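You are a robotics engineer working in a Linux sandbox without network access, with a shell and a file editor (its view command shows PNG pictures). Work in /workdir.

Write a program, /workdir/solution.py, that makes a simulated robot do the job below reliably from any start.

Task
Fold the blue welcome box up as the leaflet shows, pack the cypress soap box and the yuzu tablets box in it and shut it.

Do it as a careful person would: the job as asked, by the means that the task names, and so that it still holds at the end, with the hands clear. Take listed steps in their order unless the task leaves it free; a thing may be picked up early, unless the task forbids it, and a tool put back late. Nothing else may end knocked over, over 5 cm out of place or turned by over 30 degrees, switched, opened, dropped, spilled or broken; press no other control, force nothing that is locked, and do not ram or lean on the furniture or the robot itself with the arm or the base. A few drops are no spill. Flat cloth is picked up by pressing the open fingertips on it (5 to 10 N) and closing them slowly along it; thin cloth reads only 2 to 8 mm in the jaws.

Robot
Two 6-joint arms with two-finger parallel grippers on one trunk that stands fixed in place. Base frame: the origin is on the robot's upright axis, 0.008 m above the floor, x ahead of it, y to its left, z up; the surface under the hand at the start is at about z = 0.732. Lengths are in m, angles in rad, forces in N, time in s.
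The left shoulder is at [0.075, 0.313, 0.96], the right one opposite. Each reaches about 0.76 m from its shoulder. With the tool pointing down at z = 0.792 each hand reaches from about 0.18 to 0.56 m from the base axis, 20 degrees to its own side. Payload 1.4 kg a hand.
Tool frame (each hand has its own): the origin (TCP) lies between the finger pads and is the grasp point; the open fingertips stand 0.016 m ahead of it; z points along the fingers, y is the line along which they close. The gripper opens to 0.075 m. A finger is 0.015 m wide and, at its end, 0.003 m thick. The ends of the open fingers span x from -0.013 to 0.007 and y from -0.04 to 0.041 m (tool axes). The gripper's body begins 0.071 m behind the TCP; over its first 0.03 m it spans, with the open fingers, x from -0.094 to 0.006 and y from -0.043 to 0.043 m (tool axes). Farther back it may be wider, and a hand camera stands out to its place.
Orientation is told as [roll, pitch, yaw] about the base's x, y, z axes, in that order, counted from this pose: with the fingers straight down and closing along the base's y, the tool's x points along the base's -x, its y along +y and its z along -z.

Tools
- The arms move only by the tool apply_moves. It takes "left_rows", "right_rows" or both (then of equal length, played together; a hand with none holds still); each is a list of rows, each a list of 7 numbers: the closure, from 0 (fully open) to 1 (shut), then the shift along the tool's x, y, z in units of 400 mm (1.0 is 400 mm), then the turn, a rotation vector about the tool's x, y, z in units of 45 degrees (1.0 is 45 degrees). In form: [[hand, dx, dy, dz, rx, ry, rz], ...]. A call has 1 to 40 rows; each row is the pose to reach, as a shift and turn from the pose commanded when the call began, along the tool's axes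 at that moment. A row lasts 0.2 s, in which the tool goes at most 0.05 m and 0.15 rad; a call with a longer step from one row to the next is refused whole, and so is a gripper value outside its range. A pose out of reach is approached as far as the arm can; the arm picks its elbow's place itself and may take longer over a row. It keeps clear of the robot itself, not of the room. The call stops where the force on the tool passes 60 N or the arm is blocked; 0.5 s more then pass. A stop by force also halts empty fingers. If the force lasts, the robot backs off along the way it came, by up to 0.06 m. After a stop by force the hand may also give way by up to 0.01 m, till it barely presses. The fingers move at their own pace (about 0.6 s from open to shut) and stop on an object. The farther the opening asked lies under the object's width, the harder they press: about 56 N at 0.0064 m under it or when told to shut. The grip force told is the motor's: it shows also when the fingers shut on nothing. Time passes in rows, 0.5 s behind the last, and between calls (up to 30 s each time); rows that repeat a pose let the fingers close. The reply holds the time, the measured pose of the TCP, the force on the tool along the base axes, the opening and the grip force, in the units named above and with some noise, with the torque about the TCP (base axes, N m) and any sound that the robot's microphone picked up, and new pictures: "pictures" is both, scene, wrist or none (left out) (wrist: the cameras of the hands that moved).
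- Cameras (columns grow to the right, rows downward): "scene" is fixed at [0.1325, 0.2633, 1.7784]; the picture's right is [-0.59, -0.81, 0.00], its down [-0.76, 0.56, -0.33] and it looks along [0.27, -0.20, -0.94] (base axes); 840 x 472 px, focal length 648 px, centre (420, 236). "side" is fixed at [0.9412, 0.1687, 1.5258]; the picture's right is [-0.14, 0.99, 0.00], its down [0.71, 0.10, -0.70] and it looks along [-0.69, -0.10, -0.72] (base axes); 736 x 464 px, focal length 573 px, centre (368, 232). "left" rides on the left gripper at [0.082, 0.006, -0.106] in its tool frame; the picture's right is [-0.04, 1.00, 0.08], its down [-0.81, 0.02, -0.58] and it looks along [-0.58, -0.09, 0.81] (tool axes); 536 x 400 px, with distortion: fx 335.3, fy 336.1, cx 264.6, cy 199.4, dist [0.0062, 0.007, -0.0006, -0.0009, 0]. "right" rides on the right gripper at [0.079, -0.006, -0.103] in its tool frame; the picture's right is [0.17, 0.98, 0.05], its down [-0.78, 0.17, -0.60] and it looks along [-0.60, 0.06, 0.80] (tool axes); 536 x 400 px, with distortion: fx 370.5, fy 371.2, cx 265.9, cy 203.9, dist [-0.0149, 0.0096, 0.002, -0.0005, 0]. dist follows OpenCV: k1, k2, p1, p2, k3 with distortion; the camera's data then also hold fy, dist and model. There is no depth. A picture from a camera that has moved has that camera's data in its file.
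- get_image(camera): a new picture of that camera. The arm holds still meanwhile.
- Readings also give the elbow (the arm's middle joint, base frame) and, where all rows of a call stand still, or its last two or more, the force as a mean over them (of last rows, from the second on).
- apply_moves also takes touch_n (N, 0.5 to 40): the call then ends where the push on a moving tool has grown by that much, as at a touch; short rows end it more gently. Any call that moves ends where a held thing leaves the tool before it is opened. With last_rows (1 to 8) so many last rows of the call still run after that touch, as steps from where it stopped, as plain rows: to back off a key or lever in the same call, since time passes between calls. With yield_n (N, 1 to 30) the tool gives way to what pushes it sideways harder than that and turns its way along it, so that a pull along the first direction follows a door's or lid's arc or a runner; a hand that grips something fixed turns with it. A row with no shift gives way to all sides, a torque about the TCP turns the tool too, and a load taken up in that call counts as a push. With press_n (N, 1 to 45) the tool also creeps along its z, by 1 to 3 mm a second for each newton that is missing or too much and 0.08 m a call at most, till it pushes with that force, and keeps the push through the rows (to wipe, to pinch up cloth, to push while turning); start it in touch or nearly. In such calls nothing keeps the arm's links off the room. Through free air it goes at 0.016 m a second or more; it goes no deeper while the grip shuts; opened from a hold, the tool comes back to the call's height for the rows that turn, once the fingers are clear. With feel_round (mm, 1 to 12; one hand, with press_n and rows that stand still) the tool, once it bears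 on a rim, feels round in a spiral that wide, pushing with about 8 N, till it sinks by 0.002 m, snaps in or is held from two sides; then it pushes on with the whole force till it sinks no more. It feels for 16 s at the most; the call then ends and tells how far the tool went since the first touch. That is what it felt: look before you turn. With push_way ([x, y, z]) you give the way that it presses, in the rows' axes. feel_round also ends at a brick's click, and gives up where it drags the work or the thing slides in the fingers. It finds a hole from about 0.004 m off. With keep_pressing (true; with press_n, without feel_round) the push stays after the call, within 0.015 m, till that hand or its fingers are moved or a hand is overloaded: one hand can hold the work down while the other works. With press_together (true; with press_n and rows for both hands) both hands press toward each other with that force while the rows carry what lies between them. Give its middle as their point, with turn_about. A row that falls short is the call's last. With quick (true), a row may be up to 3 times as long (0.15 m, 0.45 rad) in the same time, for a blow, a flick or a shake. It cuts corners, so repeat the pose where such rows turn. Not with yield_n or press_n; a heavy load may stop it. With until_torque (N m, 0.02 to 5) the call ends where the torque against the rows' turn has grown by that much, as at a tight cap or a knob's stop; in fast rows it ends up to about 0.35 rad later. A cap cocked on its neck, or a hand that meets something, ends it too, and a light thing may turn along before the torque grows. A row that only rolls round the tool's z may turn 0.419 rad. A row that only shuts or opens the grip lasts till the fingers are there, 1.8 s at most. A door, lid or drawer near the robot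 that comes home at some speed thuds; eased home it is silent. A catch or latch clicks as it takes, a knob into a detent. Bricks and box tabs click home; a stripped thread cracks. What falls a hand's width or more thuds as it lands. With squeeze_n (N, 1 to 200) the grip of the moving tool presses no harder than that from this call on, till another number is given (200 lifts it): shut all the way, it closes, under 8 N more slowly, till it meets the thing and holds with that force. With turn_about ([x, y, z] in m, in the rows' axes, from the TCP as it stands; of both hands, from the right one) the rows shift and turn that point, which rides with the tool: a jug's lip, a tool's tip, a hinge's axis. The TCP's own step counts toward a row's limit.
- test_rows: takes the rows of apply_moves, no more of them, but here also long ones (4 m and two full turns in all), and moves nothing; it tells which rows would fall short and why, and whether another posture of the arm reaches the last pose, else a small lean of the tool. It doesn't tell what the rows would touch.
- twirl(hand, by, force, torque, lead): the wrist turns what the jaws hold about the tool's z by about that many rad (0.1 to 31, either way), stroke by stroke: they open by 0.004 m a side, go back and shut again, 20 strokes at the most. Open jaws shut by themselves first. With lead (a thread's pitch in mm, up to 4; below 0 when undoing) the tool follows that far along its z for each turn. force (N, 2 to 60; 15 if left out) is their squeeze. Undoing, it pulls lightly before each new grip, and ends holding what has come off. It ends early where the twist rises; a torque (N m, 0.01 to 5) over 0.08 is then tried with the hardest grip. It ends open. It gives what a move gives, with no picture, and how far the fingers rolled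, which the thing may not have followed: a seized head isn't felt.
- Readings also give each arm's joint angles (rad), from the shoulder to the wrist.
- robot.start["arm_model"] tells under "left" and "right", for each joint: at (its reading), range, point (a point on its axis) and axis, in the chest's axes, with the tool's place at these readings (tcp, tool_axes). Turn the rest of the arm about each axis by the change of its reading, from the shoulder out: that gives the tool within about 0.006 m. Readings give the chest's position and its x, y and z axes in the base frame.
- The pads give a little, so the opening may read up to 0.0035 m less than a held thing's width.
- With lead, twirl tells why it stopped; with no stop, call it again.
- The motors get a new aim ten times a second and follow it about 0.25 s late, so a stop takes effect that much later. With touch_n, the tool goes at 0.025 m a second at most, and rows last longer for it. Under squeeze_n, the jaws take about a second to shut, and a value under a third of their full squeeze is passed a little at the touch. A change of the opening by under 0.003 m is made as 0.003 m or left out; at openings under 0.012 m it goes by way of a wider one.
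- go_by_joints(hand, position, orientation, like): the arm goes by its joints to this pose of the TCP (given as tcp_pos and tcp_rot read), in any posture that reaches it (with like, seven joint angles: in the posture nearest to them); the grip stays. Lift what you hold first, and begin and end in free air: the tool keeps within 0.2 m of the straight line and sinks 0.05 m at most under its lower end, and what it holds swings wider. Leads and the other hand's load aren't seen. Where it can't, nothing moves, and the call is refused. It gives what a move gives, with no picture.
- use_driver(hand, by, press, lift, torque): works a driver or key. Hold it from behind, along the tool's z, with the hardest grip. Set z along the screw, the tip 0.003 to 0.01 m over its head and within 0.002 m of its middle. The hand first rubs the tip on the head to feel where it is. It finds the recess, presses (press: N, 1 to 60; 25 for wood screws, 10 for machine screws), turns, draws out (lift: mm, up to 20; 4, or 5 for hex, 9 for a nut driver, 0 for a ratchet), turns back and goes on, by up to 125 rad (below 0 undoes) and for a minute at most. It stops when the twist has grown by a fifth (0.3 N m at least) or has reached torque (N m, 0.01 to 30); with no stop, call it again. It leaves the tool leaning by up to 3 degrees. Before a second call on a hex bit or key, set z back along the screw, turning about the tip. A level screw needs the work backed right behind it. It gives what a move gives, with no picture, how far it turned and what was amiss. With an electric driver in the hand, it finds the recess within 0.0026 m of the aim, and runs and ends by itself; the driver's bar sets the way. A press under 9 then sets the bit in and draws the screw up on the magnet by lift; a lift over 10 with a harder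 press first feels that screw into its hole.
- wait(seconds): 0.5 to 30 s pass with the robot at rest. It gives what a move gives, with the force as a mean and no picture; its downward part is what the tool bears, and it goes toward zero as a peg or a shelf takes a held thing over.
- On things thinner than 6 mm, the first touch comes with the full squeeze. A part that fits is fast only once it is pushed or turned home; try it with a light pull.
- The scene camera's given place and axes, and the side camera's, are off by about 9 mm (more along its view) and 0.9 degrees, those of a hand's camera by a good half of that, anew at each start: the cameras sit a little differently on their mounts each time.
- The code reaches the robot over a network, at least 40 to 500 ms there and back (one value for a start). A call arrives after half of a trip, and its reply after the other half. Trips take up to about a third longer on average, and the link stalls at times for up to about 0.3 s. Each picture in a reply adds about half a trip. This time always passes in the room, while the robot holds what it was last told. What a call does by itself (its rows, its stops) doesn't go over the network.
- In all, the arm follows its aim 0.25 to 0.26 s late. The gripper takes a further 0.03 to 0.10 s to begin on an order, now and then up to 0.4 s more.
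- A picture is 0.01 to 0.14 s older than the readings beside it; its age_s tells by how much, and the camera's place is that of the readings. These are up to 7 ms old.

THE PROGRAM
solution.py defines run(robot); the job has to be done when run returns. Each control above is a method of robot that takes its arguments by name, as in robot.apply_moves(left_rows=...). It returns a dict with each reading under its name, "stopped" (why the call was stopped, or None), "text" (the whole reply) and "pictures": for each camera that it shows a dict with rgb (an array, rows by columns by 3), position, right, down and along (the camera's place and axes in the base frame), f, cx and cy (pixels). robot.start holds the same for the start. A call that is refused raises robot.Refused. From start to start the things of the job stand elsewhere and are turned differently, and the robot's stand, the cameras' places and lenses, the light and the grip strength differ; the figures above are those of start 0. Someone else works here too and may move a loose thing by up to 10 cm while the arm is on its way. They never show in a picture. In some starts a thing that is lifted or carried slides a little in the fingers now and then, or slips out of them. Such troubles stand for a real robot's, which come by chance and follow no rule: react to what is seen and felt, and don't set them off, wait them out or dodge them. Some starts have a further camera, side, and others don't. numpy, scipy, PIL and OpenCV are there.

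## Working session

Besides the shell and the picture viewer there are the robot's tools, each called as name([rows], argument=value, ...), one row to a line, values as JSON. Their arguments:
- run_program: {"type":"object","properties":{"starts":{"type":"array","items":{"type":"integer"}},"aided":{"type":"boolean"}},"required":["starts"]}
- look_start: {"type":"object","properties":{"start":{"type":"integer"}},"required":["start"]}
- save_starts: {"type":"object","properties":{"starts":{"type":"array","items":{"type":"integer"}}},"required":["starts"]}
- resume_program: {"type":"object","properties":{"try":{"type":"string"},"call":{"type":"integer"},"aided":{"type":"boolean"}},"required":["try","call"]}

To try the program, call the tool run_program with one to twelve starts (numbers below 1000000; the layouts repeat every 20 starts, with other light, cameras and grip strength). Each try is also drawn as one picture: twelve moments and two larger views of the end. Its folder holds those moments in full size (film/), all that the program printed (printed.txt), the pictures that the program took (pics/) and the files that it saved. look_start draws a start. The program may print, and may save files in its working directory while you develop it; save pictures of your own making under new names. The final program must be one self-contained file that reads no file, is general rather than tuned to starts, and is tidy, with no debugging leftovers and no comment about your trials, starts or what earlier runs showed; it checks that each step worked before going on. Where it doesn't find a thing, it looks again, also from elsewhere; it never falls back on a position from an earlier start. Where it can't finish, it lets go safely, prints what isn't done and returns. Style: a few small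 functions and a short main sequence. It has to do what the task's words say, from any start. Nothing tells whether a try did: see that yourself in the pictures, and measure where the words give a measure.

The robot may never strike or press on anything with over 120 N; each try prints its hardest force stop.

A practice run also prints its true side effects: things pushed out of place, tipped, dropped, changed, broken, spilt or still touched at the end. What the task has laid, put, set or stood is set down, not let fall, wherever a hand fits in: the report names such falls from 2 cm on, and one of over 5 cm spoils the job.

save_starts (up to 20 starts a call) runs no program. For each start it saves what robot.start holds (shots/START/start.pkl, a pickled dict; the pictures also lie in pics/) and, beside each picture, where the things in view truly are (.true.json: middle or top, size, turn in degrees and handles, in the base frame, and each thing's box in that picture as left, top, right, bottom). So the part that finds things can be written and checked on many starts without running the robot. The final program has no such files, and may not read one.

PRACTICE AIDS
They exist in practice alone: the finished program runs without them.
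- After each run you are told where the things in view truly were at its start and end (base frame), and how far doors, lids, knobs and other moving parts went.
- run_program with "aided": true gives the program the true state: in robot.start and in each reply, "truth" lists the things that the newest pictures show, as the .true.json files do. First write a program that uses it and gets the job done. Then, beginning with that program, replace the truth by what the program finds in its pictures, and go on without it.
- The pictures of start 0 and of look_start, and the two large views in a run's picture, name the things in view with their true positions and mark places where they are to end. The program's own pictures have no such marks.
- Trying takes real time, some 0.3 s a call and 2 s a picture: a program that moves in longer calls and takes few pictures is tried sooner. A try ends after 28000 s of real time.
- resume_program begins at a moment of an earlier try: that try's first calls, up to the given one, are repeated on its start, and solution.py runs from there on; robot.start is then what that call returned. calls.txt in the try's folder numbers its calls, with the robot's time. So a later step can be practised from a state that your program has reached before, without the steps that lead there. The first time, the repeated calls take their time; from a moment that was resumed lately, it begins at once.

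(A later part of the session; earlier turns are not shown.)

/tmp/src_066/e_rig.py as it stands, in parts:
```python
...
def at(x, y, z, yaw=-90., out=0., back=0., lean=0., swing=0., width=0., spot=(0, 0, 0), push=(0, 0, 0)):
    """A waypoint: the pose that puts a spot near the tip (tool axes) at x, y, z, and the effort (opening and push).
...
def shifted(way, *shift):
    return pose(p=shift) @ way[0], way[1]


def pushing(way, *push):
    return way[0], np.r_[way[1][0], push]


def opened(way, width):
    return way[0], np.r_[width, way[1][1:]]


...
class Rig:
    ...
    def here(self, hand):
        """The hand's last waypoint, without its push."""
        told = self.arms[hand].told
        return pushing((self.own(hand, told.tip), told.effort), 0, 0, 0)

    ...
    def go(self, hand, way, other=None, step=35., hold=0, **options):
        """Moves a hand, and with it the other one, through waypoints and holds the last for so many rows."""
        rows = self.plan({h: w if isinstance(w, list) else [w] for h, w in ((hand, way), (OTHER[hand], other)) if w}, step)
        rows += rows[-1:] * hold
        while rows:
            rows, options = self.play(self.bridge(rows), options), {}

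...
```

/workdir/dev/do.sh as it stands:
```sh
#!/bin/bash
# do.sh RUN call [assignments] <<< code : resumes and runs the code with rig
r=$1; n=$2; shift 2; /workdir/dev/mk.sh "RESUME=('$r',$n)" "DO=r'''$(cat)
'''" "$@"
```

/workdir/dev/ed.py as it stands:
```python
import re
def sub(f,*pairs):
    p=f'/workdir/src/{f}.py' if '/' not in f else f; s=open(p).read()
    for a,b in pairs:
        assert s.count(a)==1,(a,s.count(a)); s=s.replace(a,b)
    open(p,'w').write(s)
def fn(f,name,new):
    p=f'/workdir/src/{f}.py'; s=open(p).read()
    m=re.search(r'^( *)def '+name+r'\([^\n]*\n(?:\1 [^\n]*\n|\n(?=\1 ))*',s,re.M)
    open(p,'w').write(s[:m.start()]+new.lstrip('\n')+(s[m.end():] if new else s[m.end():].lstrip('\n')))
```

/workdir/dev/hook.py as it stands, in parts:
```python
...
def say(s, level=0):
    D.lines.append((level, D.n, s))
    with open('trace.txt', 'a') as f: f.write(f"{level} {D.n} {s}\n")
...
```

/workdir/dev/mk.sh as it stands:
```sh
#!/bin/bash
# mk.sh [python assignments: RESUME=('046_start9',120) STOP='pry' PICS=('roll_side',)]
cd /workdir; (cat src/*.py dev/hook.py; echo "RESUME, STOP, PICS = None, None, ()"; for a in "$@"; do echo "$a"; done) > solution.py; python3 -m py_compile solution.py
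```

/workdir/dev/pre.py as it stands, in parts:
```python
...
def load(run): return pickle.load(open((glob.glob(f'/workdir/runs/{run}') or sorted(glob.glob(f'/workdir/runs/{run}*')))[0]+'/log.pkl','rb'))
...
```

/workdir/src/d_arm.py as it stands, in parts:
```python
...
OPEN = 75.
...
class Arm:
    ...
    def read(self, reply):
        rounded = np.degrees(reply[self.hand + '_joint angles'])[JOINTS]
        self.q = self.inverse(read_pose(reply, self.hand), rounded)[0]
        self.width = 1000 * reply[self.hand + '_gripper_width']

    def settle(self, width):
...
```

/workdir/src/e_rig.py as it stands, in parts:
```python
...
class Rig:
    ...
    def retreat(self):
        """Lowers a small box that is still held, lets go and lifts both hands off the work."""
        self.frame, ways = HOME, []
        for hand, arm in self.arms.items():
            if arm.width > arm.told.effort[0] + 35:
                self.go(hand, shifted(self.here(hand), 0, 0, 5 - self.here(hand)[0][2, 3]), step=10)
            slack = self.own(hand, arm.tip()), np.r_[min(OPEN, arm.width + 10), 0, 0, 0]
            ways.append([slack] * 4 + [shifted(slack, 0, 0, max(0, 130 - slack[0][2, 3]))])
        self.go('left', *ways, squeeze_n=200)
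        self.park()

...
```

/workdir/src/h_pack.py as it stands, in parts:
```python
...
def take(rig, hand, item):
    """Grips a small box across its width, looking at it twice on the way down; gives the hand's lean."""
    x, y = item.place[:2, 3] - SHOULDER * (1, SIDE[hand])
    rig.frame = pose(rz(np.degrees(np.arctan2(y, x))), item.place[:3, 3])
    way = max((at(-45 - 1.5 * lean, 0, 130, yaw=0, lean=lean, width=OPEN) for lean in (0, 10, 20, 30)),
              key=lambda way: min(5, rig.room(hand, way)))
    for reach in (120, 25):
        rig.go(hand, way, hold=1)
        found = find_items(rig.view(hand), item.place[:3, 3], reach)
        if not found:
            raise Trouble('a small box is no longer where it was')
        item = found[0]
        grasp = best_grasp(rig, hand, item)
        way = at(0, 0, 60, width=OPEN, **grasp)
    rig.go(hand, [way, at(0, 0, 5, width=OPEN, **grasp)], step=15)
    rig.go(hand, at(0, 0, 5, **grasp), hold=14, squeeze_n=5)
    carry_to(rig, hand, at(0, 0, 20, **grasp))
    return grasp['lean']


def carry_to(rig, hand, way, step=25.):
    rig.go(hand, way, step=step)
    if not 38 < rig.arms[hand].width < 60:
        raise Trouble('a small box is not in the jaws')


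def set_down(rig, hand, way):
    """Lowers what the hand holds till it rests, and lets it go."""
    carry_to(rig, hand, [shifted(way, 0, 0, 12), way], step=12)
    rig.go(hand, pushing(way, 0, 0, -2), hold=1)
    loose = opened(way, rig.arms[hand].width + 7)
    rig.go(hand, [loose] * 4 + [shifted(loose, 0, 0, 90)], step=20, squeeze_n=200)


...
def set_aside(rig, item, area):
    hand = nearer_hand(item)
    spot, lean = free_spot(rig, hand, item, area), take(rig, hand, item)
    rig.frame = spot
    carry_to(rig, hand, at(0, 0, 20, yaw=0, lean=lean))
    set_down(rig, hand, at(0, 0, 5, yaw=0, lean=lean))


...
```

```bash
cd /workdir && python3 - <<'EOF'
exec(open('dev/ed.py').read())
sub('d_arm',("""        self.width = 1000 * reply[self.hand + '_gripper_width']
""","""        self.width, self.grip = 1000 * reply[self.hand + '_gripper_width'], reply[self.hand + '_grasp_force']

    def holds_item(self):
        return 36 < self.width < 62 and self.grip > 1
"""))
sub('e_rig',("if arm.width > arm.told.effort[0] + 35:","if arm.holds_item():"))
sub('h_pack',("""    rig.go(hand, at(0, 0, 5, **grasp), hold=14, squeeze_n=5)
    carry_to(rig, hand, at(0, 0, 20, **grasp))
""","""    grip_gently(rig, hand)
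    carry_to(rig, hand, [at(0, 0, 20, **grasp)])
"""),
("""def carry_to(rig, hand, way, step=25.):
    rig.go(hand, way, step=step)
    if not 38 < rig.arms[hand].width < 60:
""","""def grip_gently(rig, hand):
    \"\"\"Narrows the jaws by millimetres till they hold, each time from a wider opening, as they make no small steps.\"\"\"
    for width in range(60, 38, -1):
        rig.go(hand, [opened(rig.here(hand), width + more) for more in (4, 4, 0)], hold=2)
        if rig.arms[hand].grip > 3:
            return


def carry_to(rig, hand, ways, step=25.):
    rig.go(hand, [opened(way, rig.arms[hand].told.effort[0]) for way in ways], step=step)
    if not rig.arms[hand].holds_item():
"""),
("""    carry_to(rig, hand, [shifted(way, 0, 0, 12), way], step=12)
    rig.go(hand, pushing(way, 0, 0, -2), hold=1)
""","""    carry_to(rig, hand, [shifted(way, 0, 0, 12), way] + [pushing(way, 0, 0, -2)] * 3, step=12)
"""),
("step=20, squeeze_n=200)","step=20)"),
("carry_to(rig, hand, at(0, 0, 20, yaw=0, lean=lean))","carry_to(rig, hand, [at(0, 0, 20, yaw=0, lean=lean)])"))
EOF
grep -n "carry_to\|holds_item" src/*.py; (cat dev/t50.txt; cat <<'EOF'
for dy in (0, 7, 0, -7, 3, -3, 5, -5):
    rig.go(hand, at(0, dy, 5, width=OPEN, **grasp), hold=2)
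    grip_gently(rig, hand)
    a=rig.arms[hand]; s=f"[{a.told.effort[0]}] {a.width:.1f}/{a.grip:.1f}"
    carry_to(rig, hand, [at(0, dy, 20, **grasp)])
    s+=f" {a.width:.1f}/{a.grip:.1f}"
    carry_to(rig, hand, [at(0, dy+30, 30, **grasp),at(0, dy, 20, **grasp),at(0, dy, 5, **grasp)])
    say(s+f" {a.width:.1f}/{a.grip:.1f}")
    rig.go(hand, at(0, dy, 5, width=OPEN, **grasp), hold=2)
EOF
) | dev/do.sh 081_start50 342
```

```text
src/d_arm.py:40:    def holds_item(self):
src/e_rig.py:136:            if arm.holds_item():
src/h_pack.py:37:    carry_to(rig, hand, [at(0, 0, 20, **grasp)])
src/h_pack.py:49:def carry_to(rig, hand, ways, step=25.):
src/h_pack.py:51:    if not rig.arms[hand].holds_item():
src/h_pack.py:57:    carry_to(rig, hand, [shifted(way, 0, 0, 12), way] + [pushing(way, 0, 0, -2)] * 3, step=12)
src/h_pack.py:117:    carry_to(rig, hand, [at(0, 0, 20, yaw=0, lean=lean)])
src/h_pack.py:140:    carry_to(rig, hand, [at(20, 310, 30, yaw=-20, lean=lean), at(-25, 235, 30, lean=lean)])
src/h_pack.py:142:    carry_to(rig, hand, [at(0, y, 92, lean=lean, back=14) for y in (200, 0)])
```

resume_program(try="081_start50", call=342, aided=true)

```text
start 50: the program ran to its end; ended at 1043 s after 179 calls; force stops 0; side effects: gift tablets broken; gift tablets is still touched; picture: runs/086_start50/film.png
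truly, at the start (base frame, m): blue welcome box middle [0.394, 0.13, 0.739], turned -95.0 degrees; cypress soap box middle [0.581, -0.092, 0.746], turned 88.0 degrees; blue welcome box inside top [0.398, 0.13, 0.74], turned -95.0 degrees; yuzu tablets box middle [0.56, 0.368, 0.745], turned 99.0 degrees; blue welcome box left inner wall middle [0.411, 0.316, 0.739], turned to -0.0 degrees (shut 90.0, open 0.0); blue welcome box left front ear middle [0.326, 0.249, 0.739], turned to -0.0 degrees (shut 90.0, open 0.0); blue welcome box left wall top middle [0.408, 0.284, 0.739], turned to -0.0 degrees (shut 90.0, open 0.0); blue welcome box left outer wall middle [0.405, 0.252, 0.739], turned to -0.0 degrees (shut 90.0, open 0.0); blue welcome box right inner wall middle [0.377, -0.055, 0.739], turned to -0.0 degrees (shut 90.0, open 0.0); blue welcome box right wall top middle [0.38, -0.024, 0.739], turned to -0.0 degrees (shut 90.0, open 0.0); blue welcome box left back ear middle [0.483, 0.235, 0.739], turned to 0.0 degrees (shut 90.0, open 0.0)
truly, at the end (base frame, m): blue welcome box middle [0.389, 0.039, 0.739], turned -90.0 degrees; cypress soap box middle [0.4, 0.04, 0.749], turned 90.0 degrees; blue welcome box inside top [0.393, 0.039, 0.74], turned -90.0 degrees; yuzu tablets box middle [0.563, 0.369, 0.745], turned 97.0 degrees; welcome box leaflet middle [0.771, 0.216, 0.87], turned -91.0 degrees; blue welcome box left lid wing middle [0.44, 0.143, 0.847], turned to 1.3 degrees (shut 90.0, open 0.0); blue welcome box left outer wall middle [0.388, 0.133, 0.768], turned to 89.5 degrees (shut 90.0, open 0.0); blue welcome box left wall top middle [0.388, 0.13, 0.797], turned to 94.9 degrees (shut 90.0, open 0.0); blue welcome box left inner wall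 middle [0.388, 0.126, 0.768], turned to 84.3 degrees (shut 90.0, open 0.0); blue pyjama top middle [0.609, 0.72, 0.771], its own corners (two of the hem, then the upper outer ends) [[0.647, 0.626, 0.741], [0.645, 0.718, 0.739], [0.676, 0.793, 0.741], [0.516, 0.679, 0.738]], the middle of its top edge [0.563, 0.812, 0.748], 23% lying open; blue welcome box back wall middle [0.44, 0.04, 0.768], turned to 89.4 degrees (shut 90.0, open 0.0); blue welcome box lid middle [0.441, 0.04, 0.847], turned to 0.0 degrees (shut 90.0, open 0.0); blue welcome box tuck flap middle [0.442, 0.04, 0.922], turned to -1.3 degrees (shut 90.0, open 0.0); blue welcome box front wall middle [0.337, 0.039, 0.768], turned to 89.2 degrees (shut 90.0, open 0.0)
truly, parts that move: blue welcome box left inner wall turns from 90 (shut) to 0 (open) degrees: -0 at the start, -0 to 84.3 on the way, 84.3 at the end; blue welcome box left front ear turns from 90 (shut) to 0 (open) degrees: -0 at the start, -0 to -0 on the way, -0 at the end; blue welcome box left wall top turns from 90 (shut) to 0 (open) degrees: -0 at the start, -0 to 94.9 on the way, 94.9 at the end; blue welcome box left outer wall turns from 90 (shut) to 0 (open) degrees: -0 at the start, -0 to 89.5 on the way, 89.5 at the end; blue welcome box right inner wall turns from 90 (shut) to 0 (open) degrees: -0 at the start, -0 to 86.4 on the way, 86.4 at the end; blue welcome box right wall top turns from 90 (shut) to 0 (open) degrees: -0 at the start, -0 to 92.9 on the way, 92.9 at the end; blue welcome box left back ear turns from 90 (shut) to 0 (open) degrees: 0 at the start, 0 to 0 on the way, 0 at the end; blue welcome box left lid wing turns from 90 (shut) to 0 (open) degrees: 1.3 at the start, 1.3 to 1.3 on the way, 1.3 at the end
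FAILED a small box is not in the jaws 223 s
```

```bash
cd /workdir && grep "^0 " runs/086*/trace.txt | cut -c7-; grep "^0 " runs/081_start45/trace.txt | grep -v near | cut -c1-150 | sed -n '3,60p'
```

```text
  near 0.60@571,352 e2,-9,2 | 0.20@637,391
  near 0.31@572,353 e3,-10,-2
[45.0] 44.4/9.1 44.4/9.2 44.4/9.1
[44.0] 43.8/9.6 43.8/9.3 43.8/10.1
[44.0] 44.5/3.5 44.5/3.7 44.5/3.5
[44.0] 43.6/10.0 43.6/9.8 43.6/9.6
[44.0] 44.4/3.4 44.4/3.3 44.4/3.3
[44.0] 43.5/9.7 43.5/10.0 43.5/9.6
[44.0] 43.5/9.5 43.5/10.4 43.5/10.3
! grip_gently+3 heard: crack
FAILED a small box is not in the jaws
0 59   spot 1.24@460,-253 e1,-2,1 | 1.10@526,333 e0,2,0
0 59 set_aside 
0 68 TROUBLE a small box is not in the jaws
0 70   c 238,-208,7 z0 t0 y 168,341,-148 z0 t0
0 74   spot 1.11@526,333 e0,2,0 | 0.70@443,-214 e1,-2,1
0 74 set_aside 
0 88   c 255,-261,16 z0 t0 y 168,341,-148 z0 t0
0 92   spot 1.30@444,-270 e-1,-2,0 | 1.08@526,333 e0,2,0
0 96   look 271,53,-16 e0,0,0 
0 96 slide 
0 111   look 265,13,-3 e0,-1,0 back-0-1
0 111 pry left 36 104
0 121   look 262,13,-2 e0,-1,0 back17-1
0 121 slide 
0 141   look 338,11,-3 e-1,0,0 floor16-0 back17-1
0 141 pry right -38 45
0 151   look 338,10,-2 e0,-1,0 floor7-0 front16-1 back9-2
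0 151 fold_back left
0 162   look 337,10,-2 e-1,0,0 back8-0
0 162 fold_back left
0 173   look 337,10,-3 e-1,0,0 back8-0
0 173 fold_back left
0 184   look 337,11,-3 e-1,0,0 back8-0
0 184 fold_back left
0 195   look 336,11,-3 e-1,0,0 back8-0
0 195 FAILED the back flap stays at only 8 degrees
```

```bash
cd /workdir && tail -32 runs/086*/trace.txt | cut -c1-100; python3 - <<'EOF'
import pickle
L=pickle.load(open('/workdir/runs/086_start50/log.pkl','rb'))
print([ (round(e['ws']['left'],1)) for e in L['log'] if e['kind']=='move'][-70:])
for e in L['log'][-26:]:
    for n,(p,t) in e['items'].items():
        if 'tab' in n: print(e['n'],t['centre'],t['size'],t['yaw'],t['tilt'],end=' | ')
EOF
```

```text
1 494 <module>+16 || l 0,9,13 e0,4,-7
1 495 <module>+18 || l 0,6,4 e0,1,-1
0 495 [44.0] 43.5/9.5 43.5/10.4 43.5/10.3
1 496 <module>+20 || l 0,5,5 e0,0,0
1 497 <module>+13 || l 0,-6,7 e0,-1,2
1 498 grip_gently+3 || l 1,-6,6 e1,-1,1
1 499 grip_gently+3 || l 0,-5,6 e0,0,1
1 500 grip_gently+3 || l 0,-6,5 e0,-1,0
1 501 grip_gently+3 || l 1,-6,5 e1,-1,0
1 502 grip_gently+3 || l 0,-6,5 e0,-1,0
1 503 grip_gently+3 || l 1,-5,6 e1,0,1
1 504 grip_gently+3 || l 0,-5,6 e0,0,1
1 505 grip_gently+3 || l 0,-6,6 e0,-1,1
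1 506 grip_gently+3 || l 0,-6,6 e0,-1,1
1 507 grip_gently+3 || l 0,-6,6 e0,-1,1
1 508 grip_gently+3 || l 0,-7,5 e0,-2,0
1 509 grip_gently+3 || l 0,-6,5 e0,-1,0
1 510 grip_gently+3 || l 0,-5,6 e0,0,1
1 511 grip_gently+3 || l 0,-5,6 e0,0,1
1 512 grip_gently+3 || l 0,-5,6 e0,0,1
1 513 grip_gently+3 || l 1,-6,5 e1,-1,0
1 514 grip_gently+3 || l 0,-6,6 e0,-1,1
0 515 ! grip_gently+3 heard: crack
1 515 ! grip_gently+3 stopped in row 4 (left hand): the held thing left the tool; the commanded pose
1 515 grip_gently+3 || l 1,-6,5 e1,-1,0
1 516 grip_gently+3 || l 0,-6,5 e0,-1,0 r -838,-463,209 e1,0,-1
1 517 grip_gently+3 || l 0,-6,6 e0,-1,1
1 518 grip_gently+3 || l 0,-6,6 e0,-1,1
1 519 grip_gently+3 || l 0,-6,5 e0,-1,0
1 520 grip_gently+3 || l 0,-6,7 e0,-1,2
1 521 <module>+16 || l -1,-3,15 e-1,2,-5
0 521 FAILED a small box is not in the jaws
[44.4, 75.0, 75.0, 60.0, 59.0, 58.0, 57.0, 56.0, 55.0, 53.9, 52.9, 51.9, 50.9, 49.9, 49.0, 47.9, 46.9, 45.9, 45.0, 43.5, 43.5, 43.5, 43.5, 74.5, 74.4, 60.4, 59.4, 58.4, 57.4, 56.4, 55.2, 54.2, 53.2, 52.2, 51.2, 50.2, 49.2, 48.2, 47.3, 46.2, 45.2, 43.5, 43.5, 43.5, 75.0, 75.0, 60.0, 59.0, 58.0, 56.9, 55.9, 54.8, 53.8, 52.8, 51.8, 50.8, 49.8, 48.7, 47.7, 46.7, 45.6, 44.8, 44.3, 43.5, 43.5, 42.3, 41.4, 40.4, 39.4, 39.4]
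496 [0.556, 0.368, 0.745] [0.091, 0.045, 0.015] 97.0 0 | 497 [0.556, 0.368, 0.745] [0.091, 0.045, 0.015] 97.0 0 | 498 [0.557, 0.368, 0.745] [0.091, 0.045, 0.015] 97.0 0 | 499 [0.558, 0.368, 0.745] [0.091, 0.045, 0.015] 97.0 0 | 500 [0.559, 0.368, 0.745] [0.091, 0.045, 0.015] 97.0 0 | 501 [0.559, 0.368, 0.745] [0.091, 0.045, 0.015] 97.0 0 | 502 [0.559, 0.368, 0.745] [0.091, 0.045, 0.015] 97.0 0 | 503 [0.559, 0.368, 0.745] [0.091, 0.045, 0.015] 97.0 0 | 504 [0.559, 0.368, 0.745] [0.091, 0.045, 0.015] 97.0 0 | 505 [0.56, 0.369, 0.745] [0.091, 0.045, 0.015] 97.0 0 | 506 [0.561, 0.369, 0.745] [0.091, 0.045, 0.015] 97.0 0 | 507 [0.562, 0.369, 0.745] [0.091, 0.045, 0.015] 97.0 0 | 508 [0.563, 0.369, 0.745] [0.091, 0.045, 0.015] 97.0 0 | 509 [0.563, 0.369, 0.745] [0.091, 0.045, 0.015] 97.0 0 | 510 [0.563, 0.369, 0.745] [0.091, 0.045, 0.015] 97.0 0 | 511 [0.563, 0.369, 0.745] [0.091, 0.045, 0.015] 97.0 0 | 512 [0.565, 0.369, 0.745] [0.091, 0.045, 0.015] 97.0 0 | 513 [0.565, 0.369, 0.745] [0.091, 0.045, 0.015] 97.0 0 | 514 [0.564, 0.369, 0.745] [0.091, 0.045, 0.015] 97.0 0 | 515 [0.565, 0.369, 0.745] [0.091, 0.045, 0.015] 97.0 0 | 516 [0.565, 0.369, 0.745] [0.091, 0.045, 0.015] 97.0 0 | 517 [0.565, 0.369, 0.745] [0.091, 0.045, 0.015] 97.0 0 | 518 [0.565, 0.369, 0.745] [0.091, 0.045, 0.015] 97.0 0 | 519 [0.565, 0.369, 0.745] [0.091, 0.045, 0.015] 97.0 0 | 520 [0.564, 0.369, 0.745] [0.091, 0.045, 0.015] 97.0 0 | 521 [0.563, 0.369, 0.745] [0.091, 0.045, 0.015] 97.0 0 | 
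```

```bash
cd /workdir && (cat dev/t50.txt; cat <<'EOF'
a=rig.arms[hand]
for dy in (0, 7, 0, -7, 3, -3, 5, -5):
    rig.go(hand, at(0, dy, 5, width=OPEN, **grasp), hold=2)
    s=''
    for w in np.arange(48+dy/10,40,-1):
        rig.go(hand, opened(rig.here(hand), w+6), hold=1)
        s+=f" ({a.width-w-6:.1f})"
        rig.go(hand, opened(rig.here(hand), w), hold=1)
        s+=f"[{w:.1f}]{a.width:.1f}/{a.grip:.1f}"
        if a.grip>3: break
    say(s)
    rig.go(hand, at(0, dy, 5, width=OPEN, **grasp), hold=2)
for w in np.arange(44,38,-.5):
    rig.go(hand, opened(rig.here(hand), w+7), hold=1)
    rig.go(hand, opened(rig.here(hand), w), hold=1)
    say(f"[{w:.1f}]{a.width:.1f}/{a.grip:.1f}")
    if 'crack' in rig.heard: break
EOF
) | dev/do.sh 081_start50 342
```

```text
(no output)
```

resume_program(try="081_start50", call=342, aided=true)

```text
start 50: the program ran to its end; ended at 951 s after 158 calls; force stops 0; side effects: gift tablets broken; the hand isn't clear of gift tablets; picture: runs/087_start50/film.png
truly, at the start (base frame, m): blue welcome box middle [0.394, 0.13, 0.739], turned -95.0 degrees; cypress soap box middle [0.581, -0.092, 0.746], turned 88.0 degrees; blue welcome box inside top [0.398, 0.13, 0.74], turned -95.0 degrees; yuzu tablets box middle [0.56, 0.368, 0.745], turned 99.0 degrees; blue welcome box left inner wall middle [0.411, 0.316, 0.739], turned to -0.0 degrees (shut 90.0, open 0.0); blue welcome box left front ear middle [0.326, 0.249, 0.739], turned to -0.0 degrees (shut 90.0, open 0.0); blue welcome box left wall top middle [0.408, 0.284, 0.739], turned to -0.0 degrees (shut 90.0, open 0.0); blue welcome box left outer wall middle [0.405, 0.252, 0.739], turned to -0.0 degrees (shut 90.0, open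 0.0); blue welcome box right inner wall middle [0.377, -0.055, 0.739], turned to -0.0 degrees (shut 90.0, open 0.0); blue welcome box right wall top middle [0.38, -0.024, 0.739], turned to -0.0 degrees (shut 90.0, open 0.0); blue welcome box left back ear middle [0.483, 0.235, 0.739], turned to 0.0 degrees (shut 90.0, open 0.0)
truly, at the end (base frame, m): blue welcome box middle [0.389, 0.039, 0.739], turned -90.0 degrees; cypress soap box middle [0.4, 0.04, 0.749], turned 90.0 degrees; blue welcome box inside top [0.393, 0.039, 0.74], turned -90.0 degrees; yuzu tablets box middle [0.563, 0.369, 0.745], turned 99.0 degrees; welcome box leaflet middle [0.771, 0.216, 0.87], turned -91.0 degrees; blue welcome box left lid wing middle [0.44, 0.143, 0.847], turned to 1.3 degrees (shut 90.0, open 0.0); blue welcome box left outer wall middle [0.388, 0.133, 0.768], turned to 89.5 degrees (shut 90.0, open 0.0); blue welcome box left wall top middle [0.388, 0.13, 0.797], turned to 94.9 degrees (shut 90.0, open 0.0); blue welcome box left inner wall middle [0.388, 0.126, 0.768], turned to 84.3 degrees (shut 90.0, open 0.0); blue pyjama top middle [0.609, 0.72, 0.771], its own corners (two of the hem, then the upper outer ends) [[0.647, 0.626, 0.741], [0.645, 0.718, 0.739], [0.676, 0.793, 0.741], [0.516, 0.679, 0.738]], the middle of its top edge [0.563, 0.812, 0.748], 23% lying open; blue welcome box back wall middle [0.44, 0.04, 0.768], turned to 89.4 degrees (shut 90.0, open 0.0); blue welcome box lid middle [0.441, 0.04, 0.847], turned to 0.0 degrees (shut 90.0, open 0.0); blue welcome box tuck flap middle [0.442, 0.04, 0.922], turned to -1.3 degrees (shut 90.0, open 0.0); blue welcome box front wall middle [0.337, 0.039, 0.768], turned to 89.2 degrees (shut 90.0, open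 0.0)
truly, parts that move: blue welcome box left inner wall turns from 90 (shut) to 0 (open) degrees: -0 at the start, -0 to 84.3 on the way, 84.3 at the end; blue welcome box left front ear turns from 90 (shut) to 0 (open) degrees: -0 at the start, -0 to -0 on the way, -0 at the end; blue welcome box left wall top turns from 90 (shut) to 0 (open) degrees: -0 at the start, -0 to 94.9 on the way, 94.9 at the end; blue welcome box left outer wall turns from 90 (shut) to 0 (open) degrees: -0 at the start, -0 to 89.5 on the way, 89.5 at the end; blue welcome box right inner wall turns from 90 (shut) to 0 (open) degrees: -0 at the start, -0 to 86.4 on the way, 86.4 at the end; blue welcome box right wall top turns from 90 (shut) to 0 (open) degrees: -0 at the start, -0 to 92.9 on the way, 92.9 at the end; blue welcome box left back ear turns from 90 (shut) to 0 (open) degrees: 0 at the start, 0 to 0 on the way, 0 at the end; blue welcome box left lid wing turns from 90 (shut) to 0 (open) degrees: 1.3 at the start, 1.3 to 1.3 on the way, 1.3 at the end
STOP 138 s
```

```bash
cd /workdir && grep "^0 " runs/087*/trace.txt | cut -c7-; awk '$2>=141 && $2<=162' runs/081_start45/trace.txt | cut -c1-150
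```

```text
  near 0.60@571,352 e2,-9,2 | 0.20@637,391
  near 0.31@572,353 e3,-10,-2
! <module>+19 heard: crack
 (0.0)[48.0]48.0/0.1 (0.0)[47.0]47.0/0.0 (0.0)[46.0]46.0/0.0 (0.0)[45.0]45.3/1.6 (0.3)[44.0]44.5/0.3 (-0.5)[43.0]42.5/0.0 (-0.5)[42.0]41.5/0.2 (0.5)[41.0]41.5/0.0
 (-0.2)[48.7]48.5/0.1 (-0.2)[47.7]47.5/0.0 (-0.2)[46.7]46.5/0.1 (-0.2)[45.7]45.5/0.0 (-0.2)[44.7]44.5/0.3 (-0.2)[43.7]43.5/0.1 (-0.2)[42.7]42.5/0.1 (-0.2)[41.7]41.6/0.3 (-0.2)[40.7]40.5/0.1
 (-0.5)[48.0]47.5/0.0 (-0.5)[47.0]46.5/0.0 (-0.5)[46.0]45.5/0.1 (-0.5)[45.0]44.5/0.0 (-0.5)[44.0]43.6/0.1 (-0.4)[43.0]42.6/0.0 (-0.4)[42.0]41.6/0.2 (-0.4)[41.0]40.6/0.1
 (0.3)[47.3]47.6/0.1 (0.3)[46.3]46.6/0.1 (0.3)[45.3]45.6/0.1 (0.3)[44.3]44.5/0.1 (0.3)[43.3]43.6/0.1 (0.3)[42.3]42.6/0.1 (0.3)[41.3]41.6/0.1 (0.3)[40.3]40.6/0.1
 (0.3)[48.3]48.6/0.0 (0.3)[47.3]47.6/0.1 (0.3)[46.3]46.6/0.1 (0.3)[45.3]45.6/0.0 (0.3)[44.3]44.5/0.2 (0.3)[43.3]43.6/0.1 (0.3)[42.3]42.6/0.2 (0.3)[41.3]41.6/0.1 (0.3)[40.3]40.6/0.1
 (-0.1)[47.7]47.6/0.0 (-0.1)[46.7]46.6/0.1 (-0.1)[45.7]45.6/0.2 (-0.1)[44.7]44.5/0.1 (-0.1)[43.7]43.6/0.0 (-0.1)[42.7]42.6/0.4 (-0.1)[41.7]41.6/0.0 (-0.1)[40.7]40.6/0.3
 (0.1)[48.5]48.6/0.1 (0.1)[47.5]47.6/0.1 (0.1)[46.5]46.6/0.0 (0.1)[45.5]45.6/0.2 (0.1)[44.5]44.5/0.0 (0.1)[43.5]43.6/0.0 (0.1)[42.5]42.6/0.1 (0.1)[41.5]41.6/0.1 (0.1)[40.5]40.6/0.6
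 (0.1)[47.5]47.6/0.1 (0.1)[46.5]46.6/0.1 (0.1)[45.5]45.6/0.0 (0.1)[44.5]44.5/0.0 (0.1)[43.5]43.6/0.0 (0.1)[42.5]42.6/0.1 (0.1)[41.5]41.6/0.2 (0.1)[40.5]40.6/0.1
[44.0]43.6/0.1
STOP
0 141   look 338,11,-3 e-1,0,0 floor16-0 back17-1
0 141 pry right -38 45
1 142 pry+7 floor=9 back=11|| r -73,44,16 e2,-1,6
1 143 pry+8 floor=0 back=4|| r -79,50,-4 e-4,5,-6
1 144 pry+9 || r -79,50,-4 e-5,5,-6 w73
1 145 pry+10 front=40|| r -76,47,17 e-10,2,-5 w54
1 146 pry+11 front=16|| r -89,48,16 e-16,3,0
1 147 pry+12 floor=7 back=9|| r -76,46,108 e-1,1,-2
1 148 park+2 || l -103,224,175 e2,-1,0 r -106,227,174 e-1,2,-1
0 151   look 338,10,-2 e0,-1,0 floor7-0 front16-1 back9-2
0 151 fold_back left
1 152 hold+3 || r 0,164,22 e0,-1,4
1 153 hold+4 floor=0 back=3|| r -7,169,2 e-7,4,-5
1 154 fold_back+9 lid=-3|| l 187,99,12 e-2,1,-6
1 155 fold_back+10 || l -58,100,77 e-6,2,-4
1 156 fold_back+10 || l -58,100,77 e-6,2,-4
1 157 fold_back+11 || l -104,225,176 e1,0,1
1 158 let_go+1 floor=7 back=8|| r -2,213,116 e-2,-2,-2
1 159 park+2 || l -107,226,173 e-2,1,-2 r -107,225,174 e-2,0,-1
0 162   look 337,10,-2 e-1,0,0 back8-0
0 162 fold_back left
```

```bash
cd /workdir && cat <<'EOF' | dev/do.sh 081_start50 342
R=rig.robot
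for sq in (1,2,5,7.9,9):
    r=R.apply_moves(left_rows=[[1,0,0,-.01,0,0,0]],squeeze_n=sq)
    t0=r['time']; s=f"sq{sq} {1000*r['left_gripper_width']:.1f}"
    for k in range(7):
        r=R.get_image(camera='left')
        s+=f" {r['time']-t0:.2f}:{1000*r['left_gripper_width']:.1f}/{r['left_grasp_force']}" if 'left_gripper_width' in r else ' '+str(list(r))
    say(s)
    R.apply_moves(left_rows=[[0,0,0,.01,0,0,0]]*6,squeeze_n=200)
EOF
```

```text
(no output)
```

resume_program(try="081_start50", call=342, aided=false)

```text
start 50: the program ran to its end; ended at 772 s after 45 calls; force stops 0; side effects: none; picture: runs/088_start50/film.png
truly, at the start (base frame, m): blue welcome box middle [0.394, 0.13, 0.739], turned -95.0 degrees; cypress soap box middle [0.581, -0.092, 0.746], turned 88.0 degrees; blue welcome box inside top [0.398, 0.13, 0.74], turned -95.0 degrees; yuzu tablets box middle [0.56, 0.368, 0.745], turned 99.0 degrees; blue welcome box left inner wall middle [0.411, 0.316, 0.739], turned to -0.0 degrees (shut 90.0, open 0.0); blue welcome box left front ear middle [0.326, 0.249, 0.739], turned to -0.0 degrees (shut 90.0, open 0.0); blue welcome box left wall top middle [0.408, 0.284, 0.739], turned to -0.0 degrees (shut 90.0, open 0.0); blue welcome box left outer wall middle [0.405, 0.252, 0.739], turned to -0.0 degrees (shut 90.0, open 0.0); blue welcome box right inner wall middle [0.377, -0.055, 0.739], turned to -0.0 degrees (shut 90.0, open 0.0); blue welcome box right wall top middle [0.38, -0.024, 0.739], turned to -0.0 degrees (shut 90.0, open 0.0); blue welcome box left back ear middle [0.483, 0.235, 0.739], turned to 0.0 degrees (shut 90.0, open 0.0)
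truly, at the end (base frame, m): blue welcome box middle [0.389, 0.039, 0.739], turned -90.0 degrees; cypress soap box middle [0.4, 0.04, 0.749], turned 90.0 degrees; blue welcome box inside top [0.393, 0.039, 0.74], turned -90.0 degrees; yuzu tablets box middle [0.56, 0.368, 0.745], turned 99.0 degrees
truly, parts that move: blue welcome box left inner wall turns from 90 (shut) to 0 (open) degrees: -0 at the start, -0 to -0 on the way, -0 at the end; blue welcome box left front ear turns from 90 (shut) to 0 (open) degrees: -0 at the start, -0 to -0 on the way, -0 at the end; blue welcome box left wall top turns from 90 (shut) to 0 (open) degrees: -0 at the start, -0 to -0 on the way, -0 at the end; blue welcome box left outer wall turns from 90 (shut) to 0 (open) degrees: -0 at the start, -0 to -0 on the way, -0 at the end; blue welcome box right inner wall turns from 90 (shut) to 0 (open) degrees: -0 at the start, -0 to -0 on the way, -0 at the end; blue welcome box right wall top turns from 90 (shut) to 0 (open) degrees: -0 at the start, -0 to -0 on the way, -0 at the end; blue welcome box left back ear turns from 90 (shut) to 0 (open) degrees: 0 at the start, 0 to 0 on the way, 0 at the end
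STOP 28 s
```

```bash
cd /workdir && grep "^0 " runs/088*/trace.txt | cut -c7-300
```

```text
sq1 60.0 ['stopped', 'text', 'taken', 'pictures'] ['stopped', 'text', 'taken', 'pictures'] ['stopped', 'text', 'taken', 'pictures'] ['stopped', 'text', 'taken', 'pictures'] ['stopped', 'text', 'taken', 'pictures'] ['stopped', 'text', 'taken', 'pictures'] ['stopped', 'text', 'taken', 'pictures'
sq2 66.0 ['stopped', 'text', 'taken', 'pictures'] ['stopped', 'text', 'taken', 'pictures'] ['stopped', 'text', 'taken', 'pictures'] ['stopped', 'text', 'taken', 'pictures'] ['stopped', 'text', 'taken', 'pictures'] ['stopped', 'text', 'taken', 'pictures'] ['stopped', 'text', 'taken', 'pictures'
sq5 60.1 ['stopped', 'text', 'taken', 'pictures'] ['stopped', 'text', 'taken', 'pictures'] ['stopped', 'text', 'taken', 'pictures'] ['stopped', 'text', 'taken', 'pictures'] ['stopped', 'text', 'taken', 'pictures'] ['stopped', 'text', 'taken', 'pictures'] ['stopped', 'text', 'taken', 'pictures'
sq7.9 60.2 ['stopped', 'text', 'taken', 'pictures'] ['stopped', 'text', 'taken', 'pictures'] ['stopped', 'text', 'taken', 'pictures'] ['stopped', 'text', 'taken', 'pictures'] ['stopped', 'text', 'taken', 'pictures'] ['stopped', 'text', 'taken', 'pictures'] ['stopped', 'text', 'taken', 'picture
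sq9 62.8 ['stopped', 'text', 'taken', 'pictures'] ['stopped', 'text', 'taken', 'pictures'] ['stopped', 'text', 'taken', 'pictures'] ['stopped', 'text', 'taken', 'pictures'] ['stopped', 'text', 'taken', 'pictures'] ['stopped', 'text', 'taken', 'pictures'] ['stopped', 'text', 'taken', 'pictures'
STOP
```

```bash
cd /workdir && (cat dev/t50.txt; cat <<'EOF'
a=rig.arms[hand]
for dy in (0, 7, -7, 3, -3, 5, -5, 0):
    rig.go(hand, at(0, dy, 5, width=OPEN, **grasp), hold=2)
    s=''
    for w in np.arange(47+dy/10,40,-1):
        rig.go(hand, opened(rig.here(hand), w+6), hold=1, squeeze_n=200)
        rig.go(hand, opened(rig.here(hand), w), hold=2, squeeze_n=6)
        s+=f" [{w:.1f}]{a.width:.1f}/{a.grip:.1f}"
        if a.grip>3: break
    say(s)
    rig.go(hand, at(0, dy, 5, width=OPEN, **grasp), hold=2, squeeze_n=200)
for w in np.arange(44,38,-.34):
    rig.go(hand, opened(rig.here(hand), w+6), hold=1, squeeze_n=200)
    rig.go(hand, opened(rig.here(hand), w), hold=2, squeeze_n=6)
    say(f"[{w:.1f}]{a.width:.1f}/{a.grip:.1f}")
    if 'crack' in rig.heard: break
EOF
) | dev/do.sh 081_start50 342
```

```text
(no output)
```

resume_program(try="081_start50", call=342, aided=false)

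```text
start 50: the program ran to its end; ended at 886 s after 102 calls; force stops 0; side effects: gift tablets broken; the hand isn't clear of gift tablets; picture: runs/089_start50/film.png
truly, at the start (base frame, m): blue welcome box middle [0.394, 0.13, 0.739], turned -95.0 degrees; cypress soap box middle [0.581, -0.092, 0.746], turned 88.0 degrees; blue welcome box inside top [0.398, 0.13, 0.74], turned -95.0 degrees; yuzu tablets box middle [0.56, 0.368, 0.745], turned 99.0 degrees; blue welcome box left inner wall middle [0.411, 0.316, 0.739], turned to -0.0 degrees (shut 90.0, open 0.0); blue welcome box left front ear middle [0.326, 0.249, 0.739], turned to -0.0 degrees (shut 90.0, open 0.0); blue welcome box left wall top middle [0.408, 0.284, 0.739], turned to -0.0 degrees (shut 90.0, open 0.0); blue welcome box left outer wall middle [0.405, 0.252, 0.739], turned to -0.0 degrees (shut 90.0, open 0.0); blue welcome box right inner wall middle [0.377, -0.055, 0.739], turned to -0.0 degrees (shut 90.0, open 0.0); blue welcome box right wall top middle [0.38, -0.024, 0.739], turned to -0.0 degrees (shut 90.0, open 0.0); blue welcome box left back ear middle [0.483, 0.235, 0.739], turned to 0.0 degrees (shut 90.0, open 0.0)
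truly, at the end (base frame, m): blue welcome box middle [0.389, 0.039, 0.739], turned -90.0 degrees; cypress soap box middle [0.4, 0.04, 0.749], turned 90.0 degrees; blue welcome box inside top [0.393, 0.039, 0.74], turned -90.0 degrees; yuzu tablets box middle [0.561, 0.367, 0.745], turned 97.0 degrees; welcome box leaflet middle [0.771, 0.216, 0.87], turned -91.0 degrees; blue welcome box left lid wing middle [0.44, 0.143, 0.847], turned to 1.3 degrees (shut 90.0, open 0.0); blue welcome box left outer wall middle [0.388, 0.133, 0.768], turned to 89.5 degrees (shut 90.0, open 0.0); blue welcome box left wall top middle [0.388, 0.13, 0.797], turned to 94.9 degrees (shut 90.0, open 0.0); blue welcome box left inner wall middle [0.388, 0.126, 0.768], turned to 84.3 degrees (shut 90.0, open 0.0); blue pyjama top middle [0.609, 0.72, 0.771], its own corners (two of the hem, then the upper outer ends) [[0.647, 0.626, 0.741], [0.645, 0.718, 0.739], [0.676, 0.793, 0.741], [0.516, 0.679, 0.738]], the middle of its top edge [0.563, 0.812, 0.748], 23% lying open; blue welcome box back wall middle [0.44, 0.04, 0.768], turned to 89.4 degrees (shut 90.0, open 0.0); blue welcome box lid middle [0.441, 0.04, 0.847], turned to 0.0 degrees (shut 90.0, open 0.0); blue welcome box tuck flap middle [0.442, 0.04, 0.922], turned to -1.3 degrees (shut 90.0, open 0.0); blue welcome box front wall middle [0.337, 0.039, 0.768], turned to 89.2 degrees (shut 90.0, open 0.0)
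truly, parts that move: blue welcome box left inner wall turns from 90 (shut) to 0 (open) degrees: -0 at the start, -0 to 84.3 on the way, 84.3 at the end; blue welcome box left front ear turns from 90 (shut) to 0 (open) degrees: -0 at the start, -0 to -0 on the way, -0 at the end; blue welcome box left wall top turns from 90 (shut) to 0 (open) degrees: -0 at the start, -0 to 94.9 on the way, 94.9 at the end; blue welcome box left outer wall turns from 90 (shut) to 0 (open) degrees: -0 at the start, -0 to 89.5 on the way, 89.5 at the end; blue welcome box right inner wall turns from 90 (shut) to 0 (open) degrees: -0 at the start, -0 to -0 on the way, -0 at the end; blue welcome box right wall top turns from 90 (shut) to 0 (open) degrees: -0 at the start, -0 to 92.9 on the way, 92.9 at the end; blue welcome box left back ear turns from 90 (shut) to 0 (open) degrees: 0 at the start, 0 to 0 on the way, 0 at the end; blue welcome box left lid wing turns from 90 (shut) to 0 (open) degrees: 1.3 at the start, 1.3 to 1.3 on the way, 1.3 at the end
STOP 99 s
```

```bash
cd /workdir && grep "^0 " runs/089*/trace.txt | cut -c7-300
```

```text
  near 0.60@573,352 e2,-11,2 | 0.20@637,391
  near 0.32@574,353 e3,-12,-2
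 [47.0]46.0/0.1 [46.0]45.3/1.8 [45.0]44.2/8.8
 [47.7]47.0/0.1 [46.7]46.0/0.0 [45.7]46.0/0.1 [44.7]44.0/9.2
 [46.3]45.4/2.5 [45.3]45.1/4.2
 [47.3]47.0/0.1 [46.3]46.1/0.1 [45.3]45.6/0.1 [44.3]43.8/9.9
 [46.7]46.7/0.0 [45.7]46.4/0.1 [44.7]44.7/2.2 [43.7]44.0/7.3
 [47.5]47.0/0.3 [46.5]46.9/0.0 [45.5]45.9/0.2 [44.5]44.5/3.2
 [46.5]46.7/0.1 [45.5]46.3/0.0 [44.5]43.8/9.3
 [47.0]45.8/0.0 [46.0]45.0/1.0 [45.0]45.2/0.5 [44.0]43.6/10.7
[44.0]44.3/4.1
[43.7]44.2/5.0
[43.3]43.7/8.7
[43.0]43.7/9.1
[42.6]43.6/9.7
[42.3]43.8/6.9
[42.0]43.7/8.7
[41.6]43.6/9.2
[41.3]43.6/9.4
[40.9]44.3/3.8
! <module>+25 heard: crack
[40.6]40.4/0.1
STOP
```

```bash
cd /workdir && (cat dev/t50.txt; cat <<'EOF'
a=rig.arms[hand]
for dy in (0, 7, -7, 3, -3, 5, -5, 0, 1, 2, 4, 6):
    rig.go(hand, at(0, dy, 5, width=OPEN, **grasp), hold=2)
    s=''
    for w in np.arange(47+dy/10,40,-1):
        rig.go(hand, opened(rig.here(hand), w+6), hold=1, squeeze_n=200)
        rig.go(hand, opened(rig.here(hand), w), hold=2, squeeze_n=3)
        s+=f" [{w:.1f}]{a.width:.1f}/{a.grip:.1f}"
        if a.grip>2.5: break
    rig.go(hand, [shifted(rig.here(hand),0,0,20),shifted(rig.here(hand),0,30,20),shifted(rig.here(hand),0,0,20),rig.here(hand)])
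    say(s+f" -> {a.width:.1f}/{a.grip:.1f}")
    rig.go(hand, at(0, dy, 5, width=OPEN, **grasp), hold=2, squeeze_n=200)
s=''
for w in np.arange(44,36,-.34):
    rig.go(hand, opened(rig.here(hand), w+9), hold=1, squeeze_n=200)
    rig.go(hand, opened(rig.here(hand), w), hold=3, squeeze_n=3)
    s+=f" [{w:.1f}]{a.width:.1f}/{a.grip:.1f}"
    if 'crack' in rig.heard: break
say(s)
EOF
) | dev/do.sh 081_start50 342
```

```text
(no output)
```

resume_program(try="081_start50", call=342, aided=false)

```text
start 50: the program ran to its end; ended at 952 s after 146 calls; force stops 0; side effects: gift tablets broken; the hand isn't clear of gift tablets; picture: runs/090_start50/film.png
truly, at the start (base frame, m): blue welcome box middle [0.394, 0.13, 0.739], turned -95.0 degrees; cypress soap box middle [0.581, -0.092, 0.746], turned 88.0 degrees; blue welcome box inside top [0.398, 0.13, 0.74], turned -95.0 degrees; yuzu tablets box middle [0.56, 0.368, 0.745], turned 99.0 degrees; blue welcome box left inner wall middle [0.411, 0.316, 0.739], turned to -0.0 degrees (shut 90.0, open 0.0); blue welcome box left front ear middle [0.326, 0.249, 0.739], turned to -0.0 degrees (shut 90.0, open 0.0); blue welcome box left wall top middle [0.408, 0.284, 0.739], turned to -0.0 degrees (shut 90.0, open 0.0); blue welcome box left outer wall middle [0.405, 0.252, 0.739], turned to -0.0 degrees (shut 90.0, open 0.0); blue welcome box right inner wall middle [0.377, -0.055, 0.739], turned to -0.0 degrees (shut 90.0, open 0.0); blue welcome box right wall top middle [0.38, -0.024, 0.739], turned to -0.0 degrees (shut 90.0, open 0.0); blue welcome box left back ear middle [0.483, 0.235, 0.739], turned to 0.0 degrees (shut 90.0, open 0.0)
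truly, at the end (base frame, m): blue welcome box middle [0.389, 0.039, 0.739], turned -90.0 degrees; cypress soap box middle [0.4, 0.04, 0.749], turned 90.0 degrees; blue welcome box inside top [0.393, 0.039, 0.74], turned -90.0 degrees; yuzu tablets box middle [0.555, 0.37, 0.745], turned 97.0 degrees; welcome box leaflet middle [0.771, 0.216, 0.87], turned -91.0 degrees; blue welcome box left lid wing middle [0.44, 0.143, 0.847], turned to 1.3 degrees (shut 90.0, open 0.0); blue welcome box left outer wall middle [0.388, 0.133, 0.768], turned to 89.5 degrees (shut 90.0, open 0.0); blue welcome box left wall top middle [0.388, 0.13, 0.797], turned to 94.9 degrees (shut 90.0, open 0.0); blue welcome box left inner wall middle [0.388, 0.126, 0.768], turned to 84.3 degrees (shut 90.0, open 0.0); blue pyjama top middle [0.609, 0.72, 0.771], its own corners (two of the hem, then the upper outer ends) [[0.647, 0.626, 0.741], [0.645, 0.718, 0.739], [0.676, 0.793, 0.741], [0.516, 0.679, 0.738]], the middle of its top edge [0.563, 0.812, 0.748], 23% lying open; blue welcome box back wall middle [0.44, 0.04, 0.768], turned to 89.4 degrees (shut 90.0, open 0.0); blue welcome box lid middle [0.441, 0.04, 0.847], turned to 0.0 degrees (shut 90.0, open 0.0); blue welcome box tuck flap middle [0.442, 0.04, 0.922], turned to -1.3 degrees (shut 90.0, open 0.0); blue welcome box front wall middle [0.337, 0.039, 0.768], turned to 89.2 degrees (shut 90.0, open 0.0)
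truly, parts that move: blue welcome box left inner wall turns from 90 (shut) to 0 (open) degrees: -0 at the start, -0 to 84.3 on the way, 84.3 at the end; blue welcome box left front ear turns from 90 (shut) to 0 (open) degrees: -0 at the start, -0 to -0 on the way, -0 at the end; blue welcome box left wall top turns from 90 (shut) to 0 (open) degrees: -0 at the start, -0 to 94.9 on the way, 94.9 at the end; blue welcome box left outer wall turns from 90 (shut) to 0 (open) degrees: -0 at the start, -0 to 89.5 on the way, 89.5 at the end; blue welcome box right inner wall turns from 90 (shut) to 0 (open) degrees: -0 at the start, -0 to 86.4 on the way, 86.4 at the end; blue welcome box right wall top turns from 90 (shut) to 0 (open) degrees: -0 at the start, -0 to 92.9 on the way, 92.9 at the end; blue welcome box left back ear turns from 90 (shut) to 0 (open) degrees: 0 at the start, 0 to 0 on the way, 0 at the end; blue welcome box left lid wing turns from 90 (shut) to 0 (open) degrees: 1.3 at the start, 1.3 to 1.3 on the way, 1.3 at the end
STOP 170 s
```

```bash
cd /workdir && grep "^0 " runs/090*/trace.txt | cut -c7-600
```

```text
  near 0.60@573,352 e2,-11,2 | 0.20@637,391
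  near 0.31@574,353 e3,-12,-2
 [47.0]46.0/0.1 [46.0]46.0/0.0 [45.0]45.3/2.0 [44.0]44.9/3.6 -> 44.9/4.0
 [47.7]48.0/0.0 [46.7]46.0/0.0 [45.7]46.0/0.1 [44.7]44.0/9.2 -> 44.0/9.5
 [46.3]45.2/0.9 [45.3]45.4/0.2 [44.3]44.4/5.9 -> 44.4/5.5
 [47.3]46.3/1.7 [46.3]46.6/1.1 [45.3]45.5/5.4 -> 45.5/5.4
 [46.7]46.1/0.4 [45.7]45.5/2.1 [44.7]45.2/3.8 -> 45.1/3.4
 [47.5]47.0/0.1 [46.5]47.2/0.0 [45.5]45.5/0.3 [44.5]44.9/2.3 [43.5]44.7/3.9 -> 44.7/2.6
 [46.5]46.7/0.0 [45.5]45.0/1.9 [44.5]44.2/6.2 -> 44.3/7.3
 [47.0]47.0/0.2 [46.0]45.2/0.5 [45.0]44.8/2.9 -> 44.8/4.1
 [47.1]45.8/0.1 [46.1]45.9/0.1 [45.1]45.1/1.7 [44.1]44.7/3.5 -> 44.7/3.8
 [47.2]47.6/0.1 [46.2]46.6/0.0 [45.2]45.6/0.0 [44.2]44.5/2.9 -> 44.5/3.1
 [47.4]47.0/0.0 [46.4]46.0/0.1 [45.4]45.1/0.3 [44.4]44.5/2.7 -> 44.5/2.9
 [47.6]47.6/0.1 [46.6]46.5/0.0 [45.6]44.8/1.4 [44.6]44.4/3.5 -> 44.4/3.6
! <module>+27 heard: crack
 [44.0]44.5/2.8 [43.7]44.3/4.3 [43.3]44.1/5.9 [43.0]44.2/5.0 [42.6]44.1/5.0 [42.3]44.5/2.2 [42.0]41.8/0.0
STOP
```

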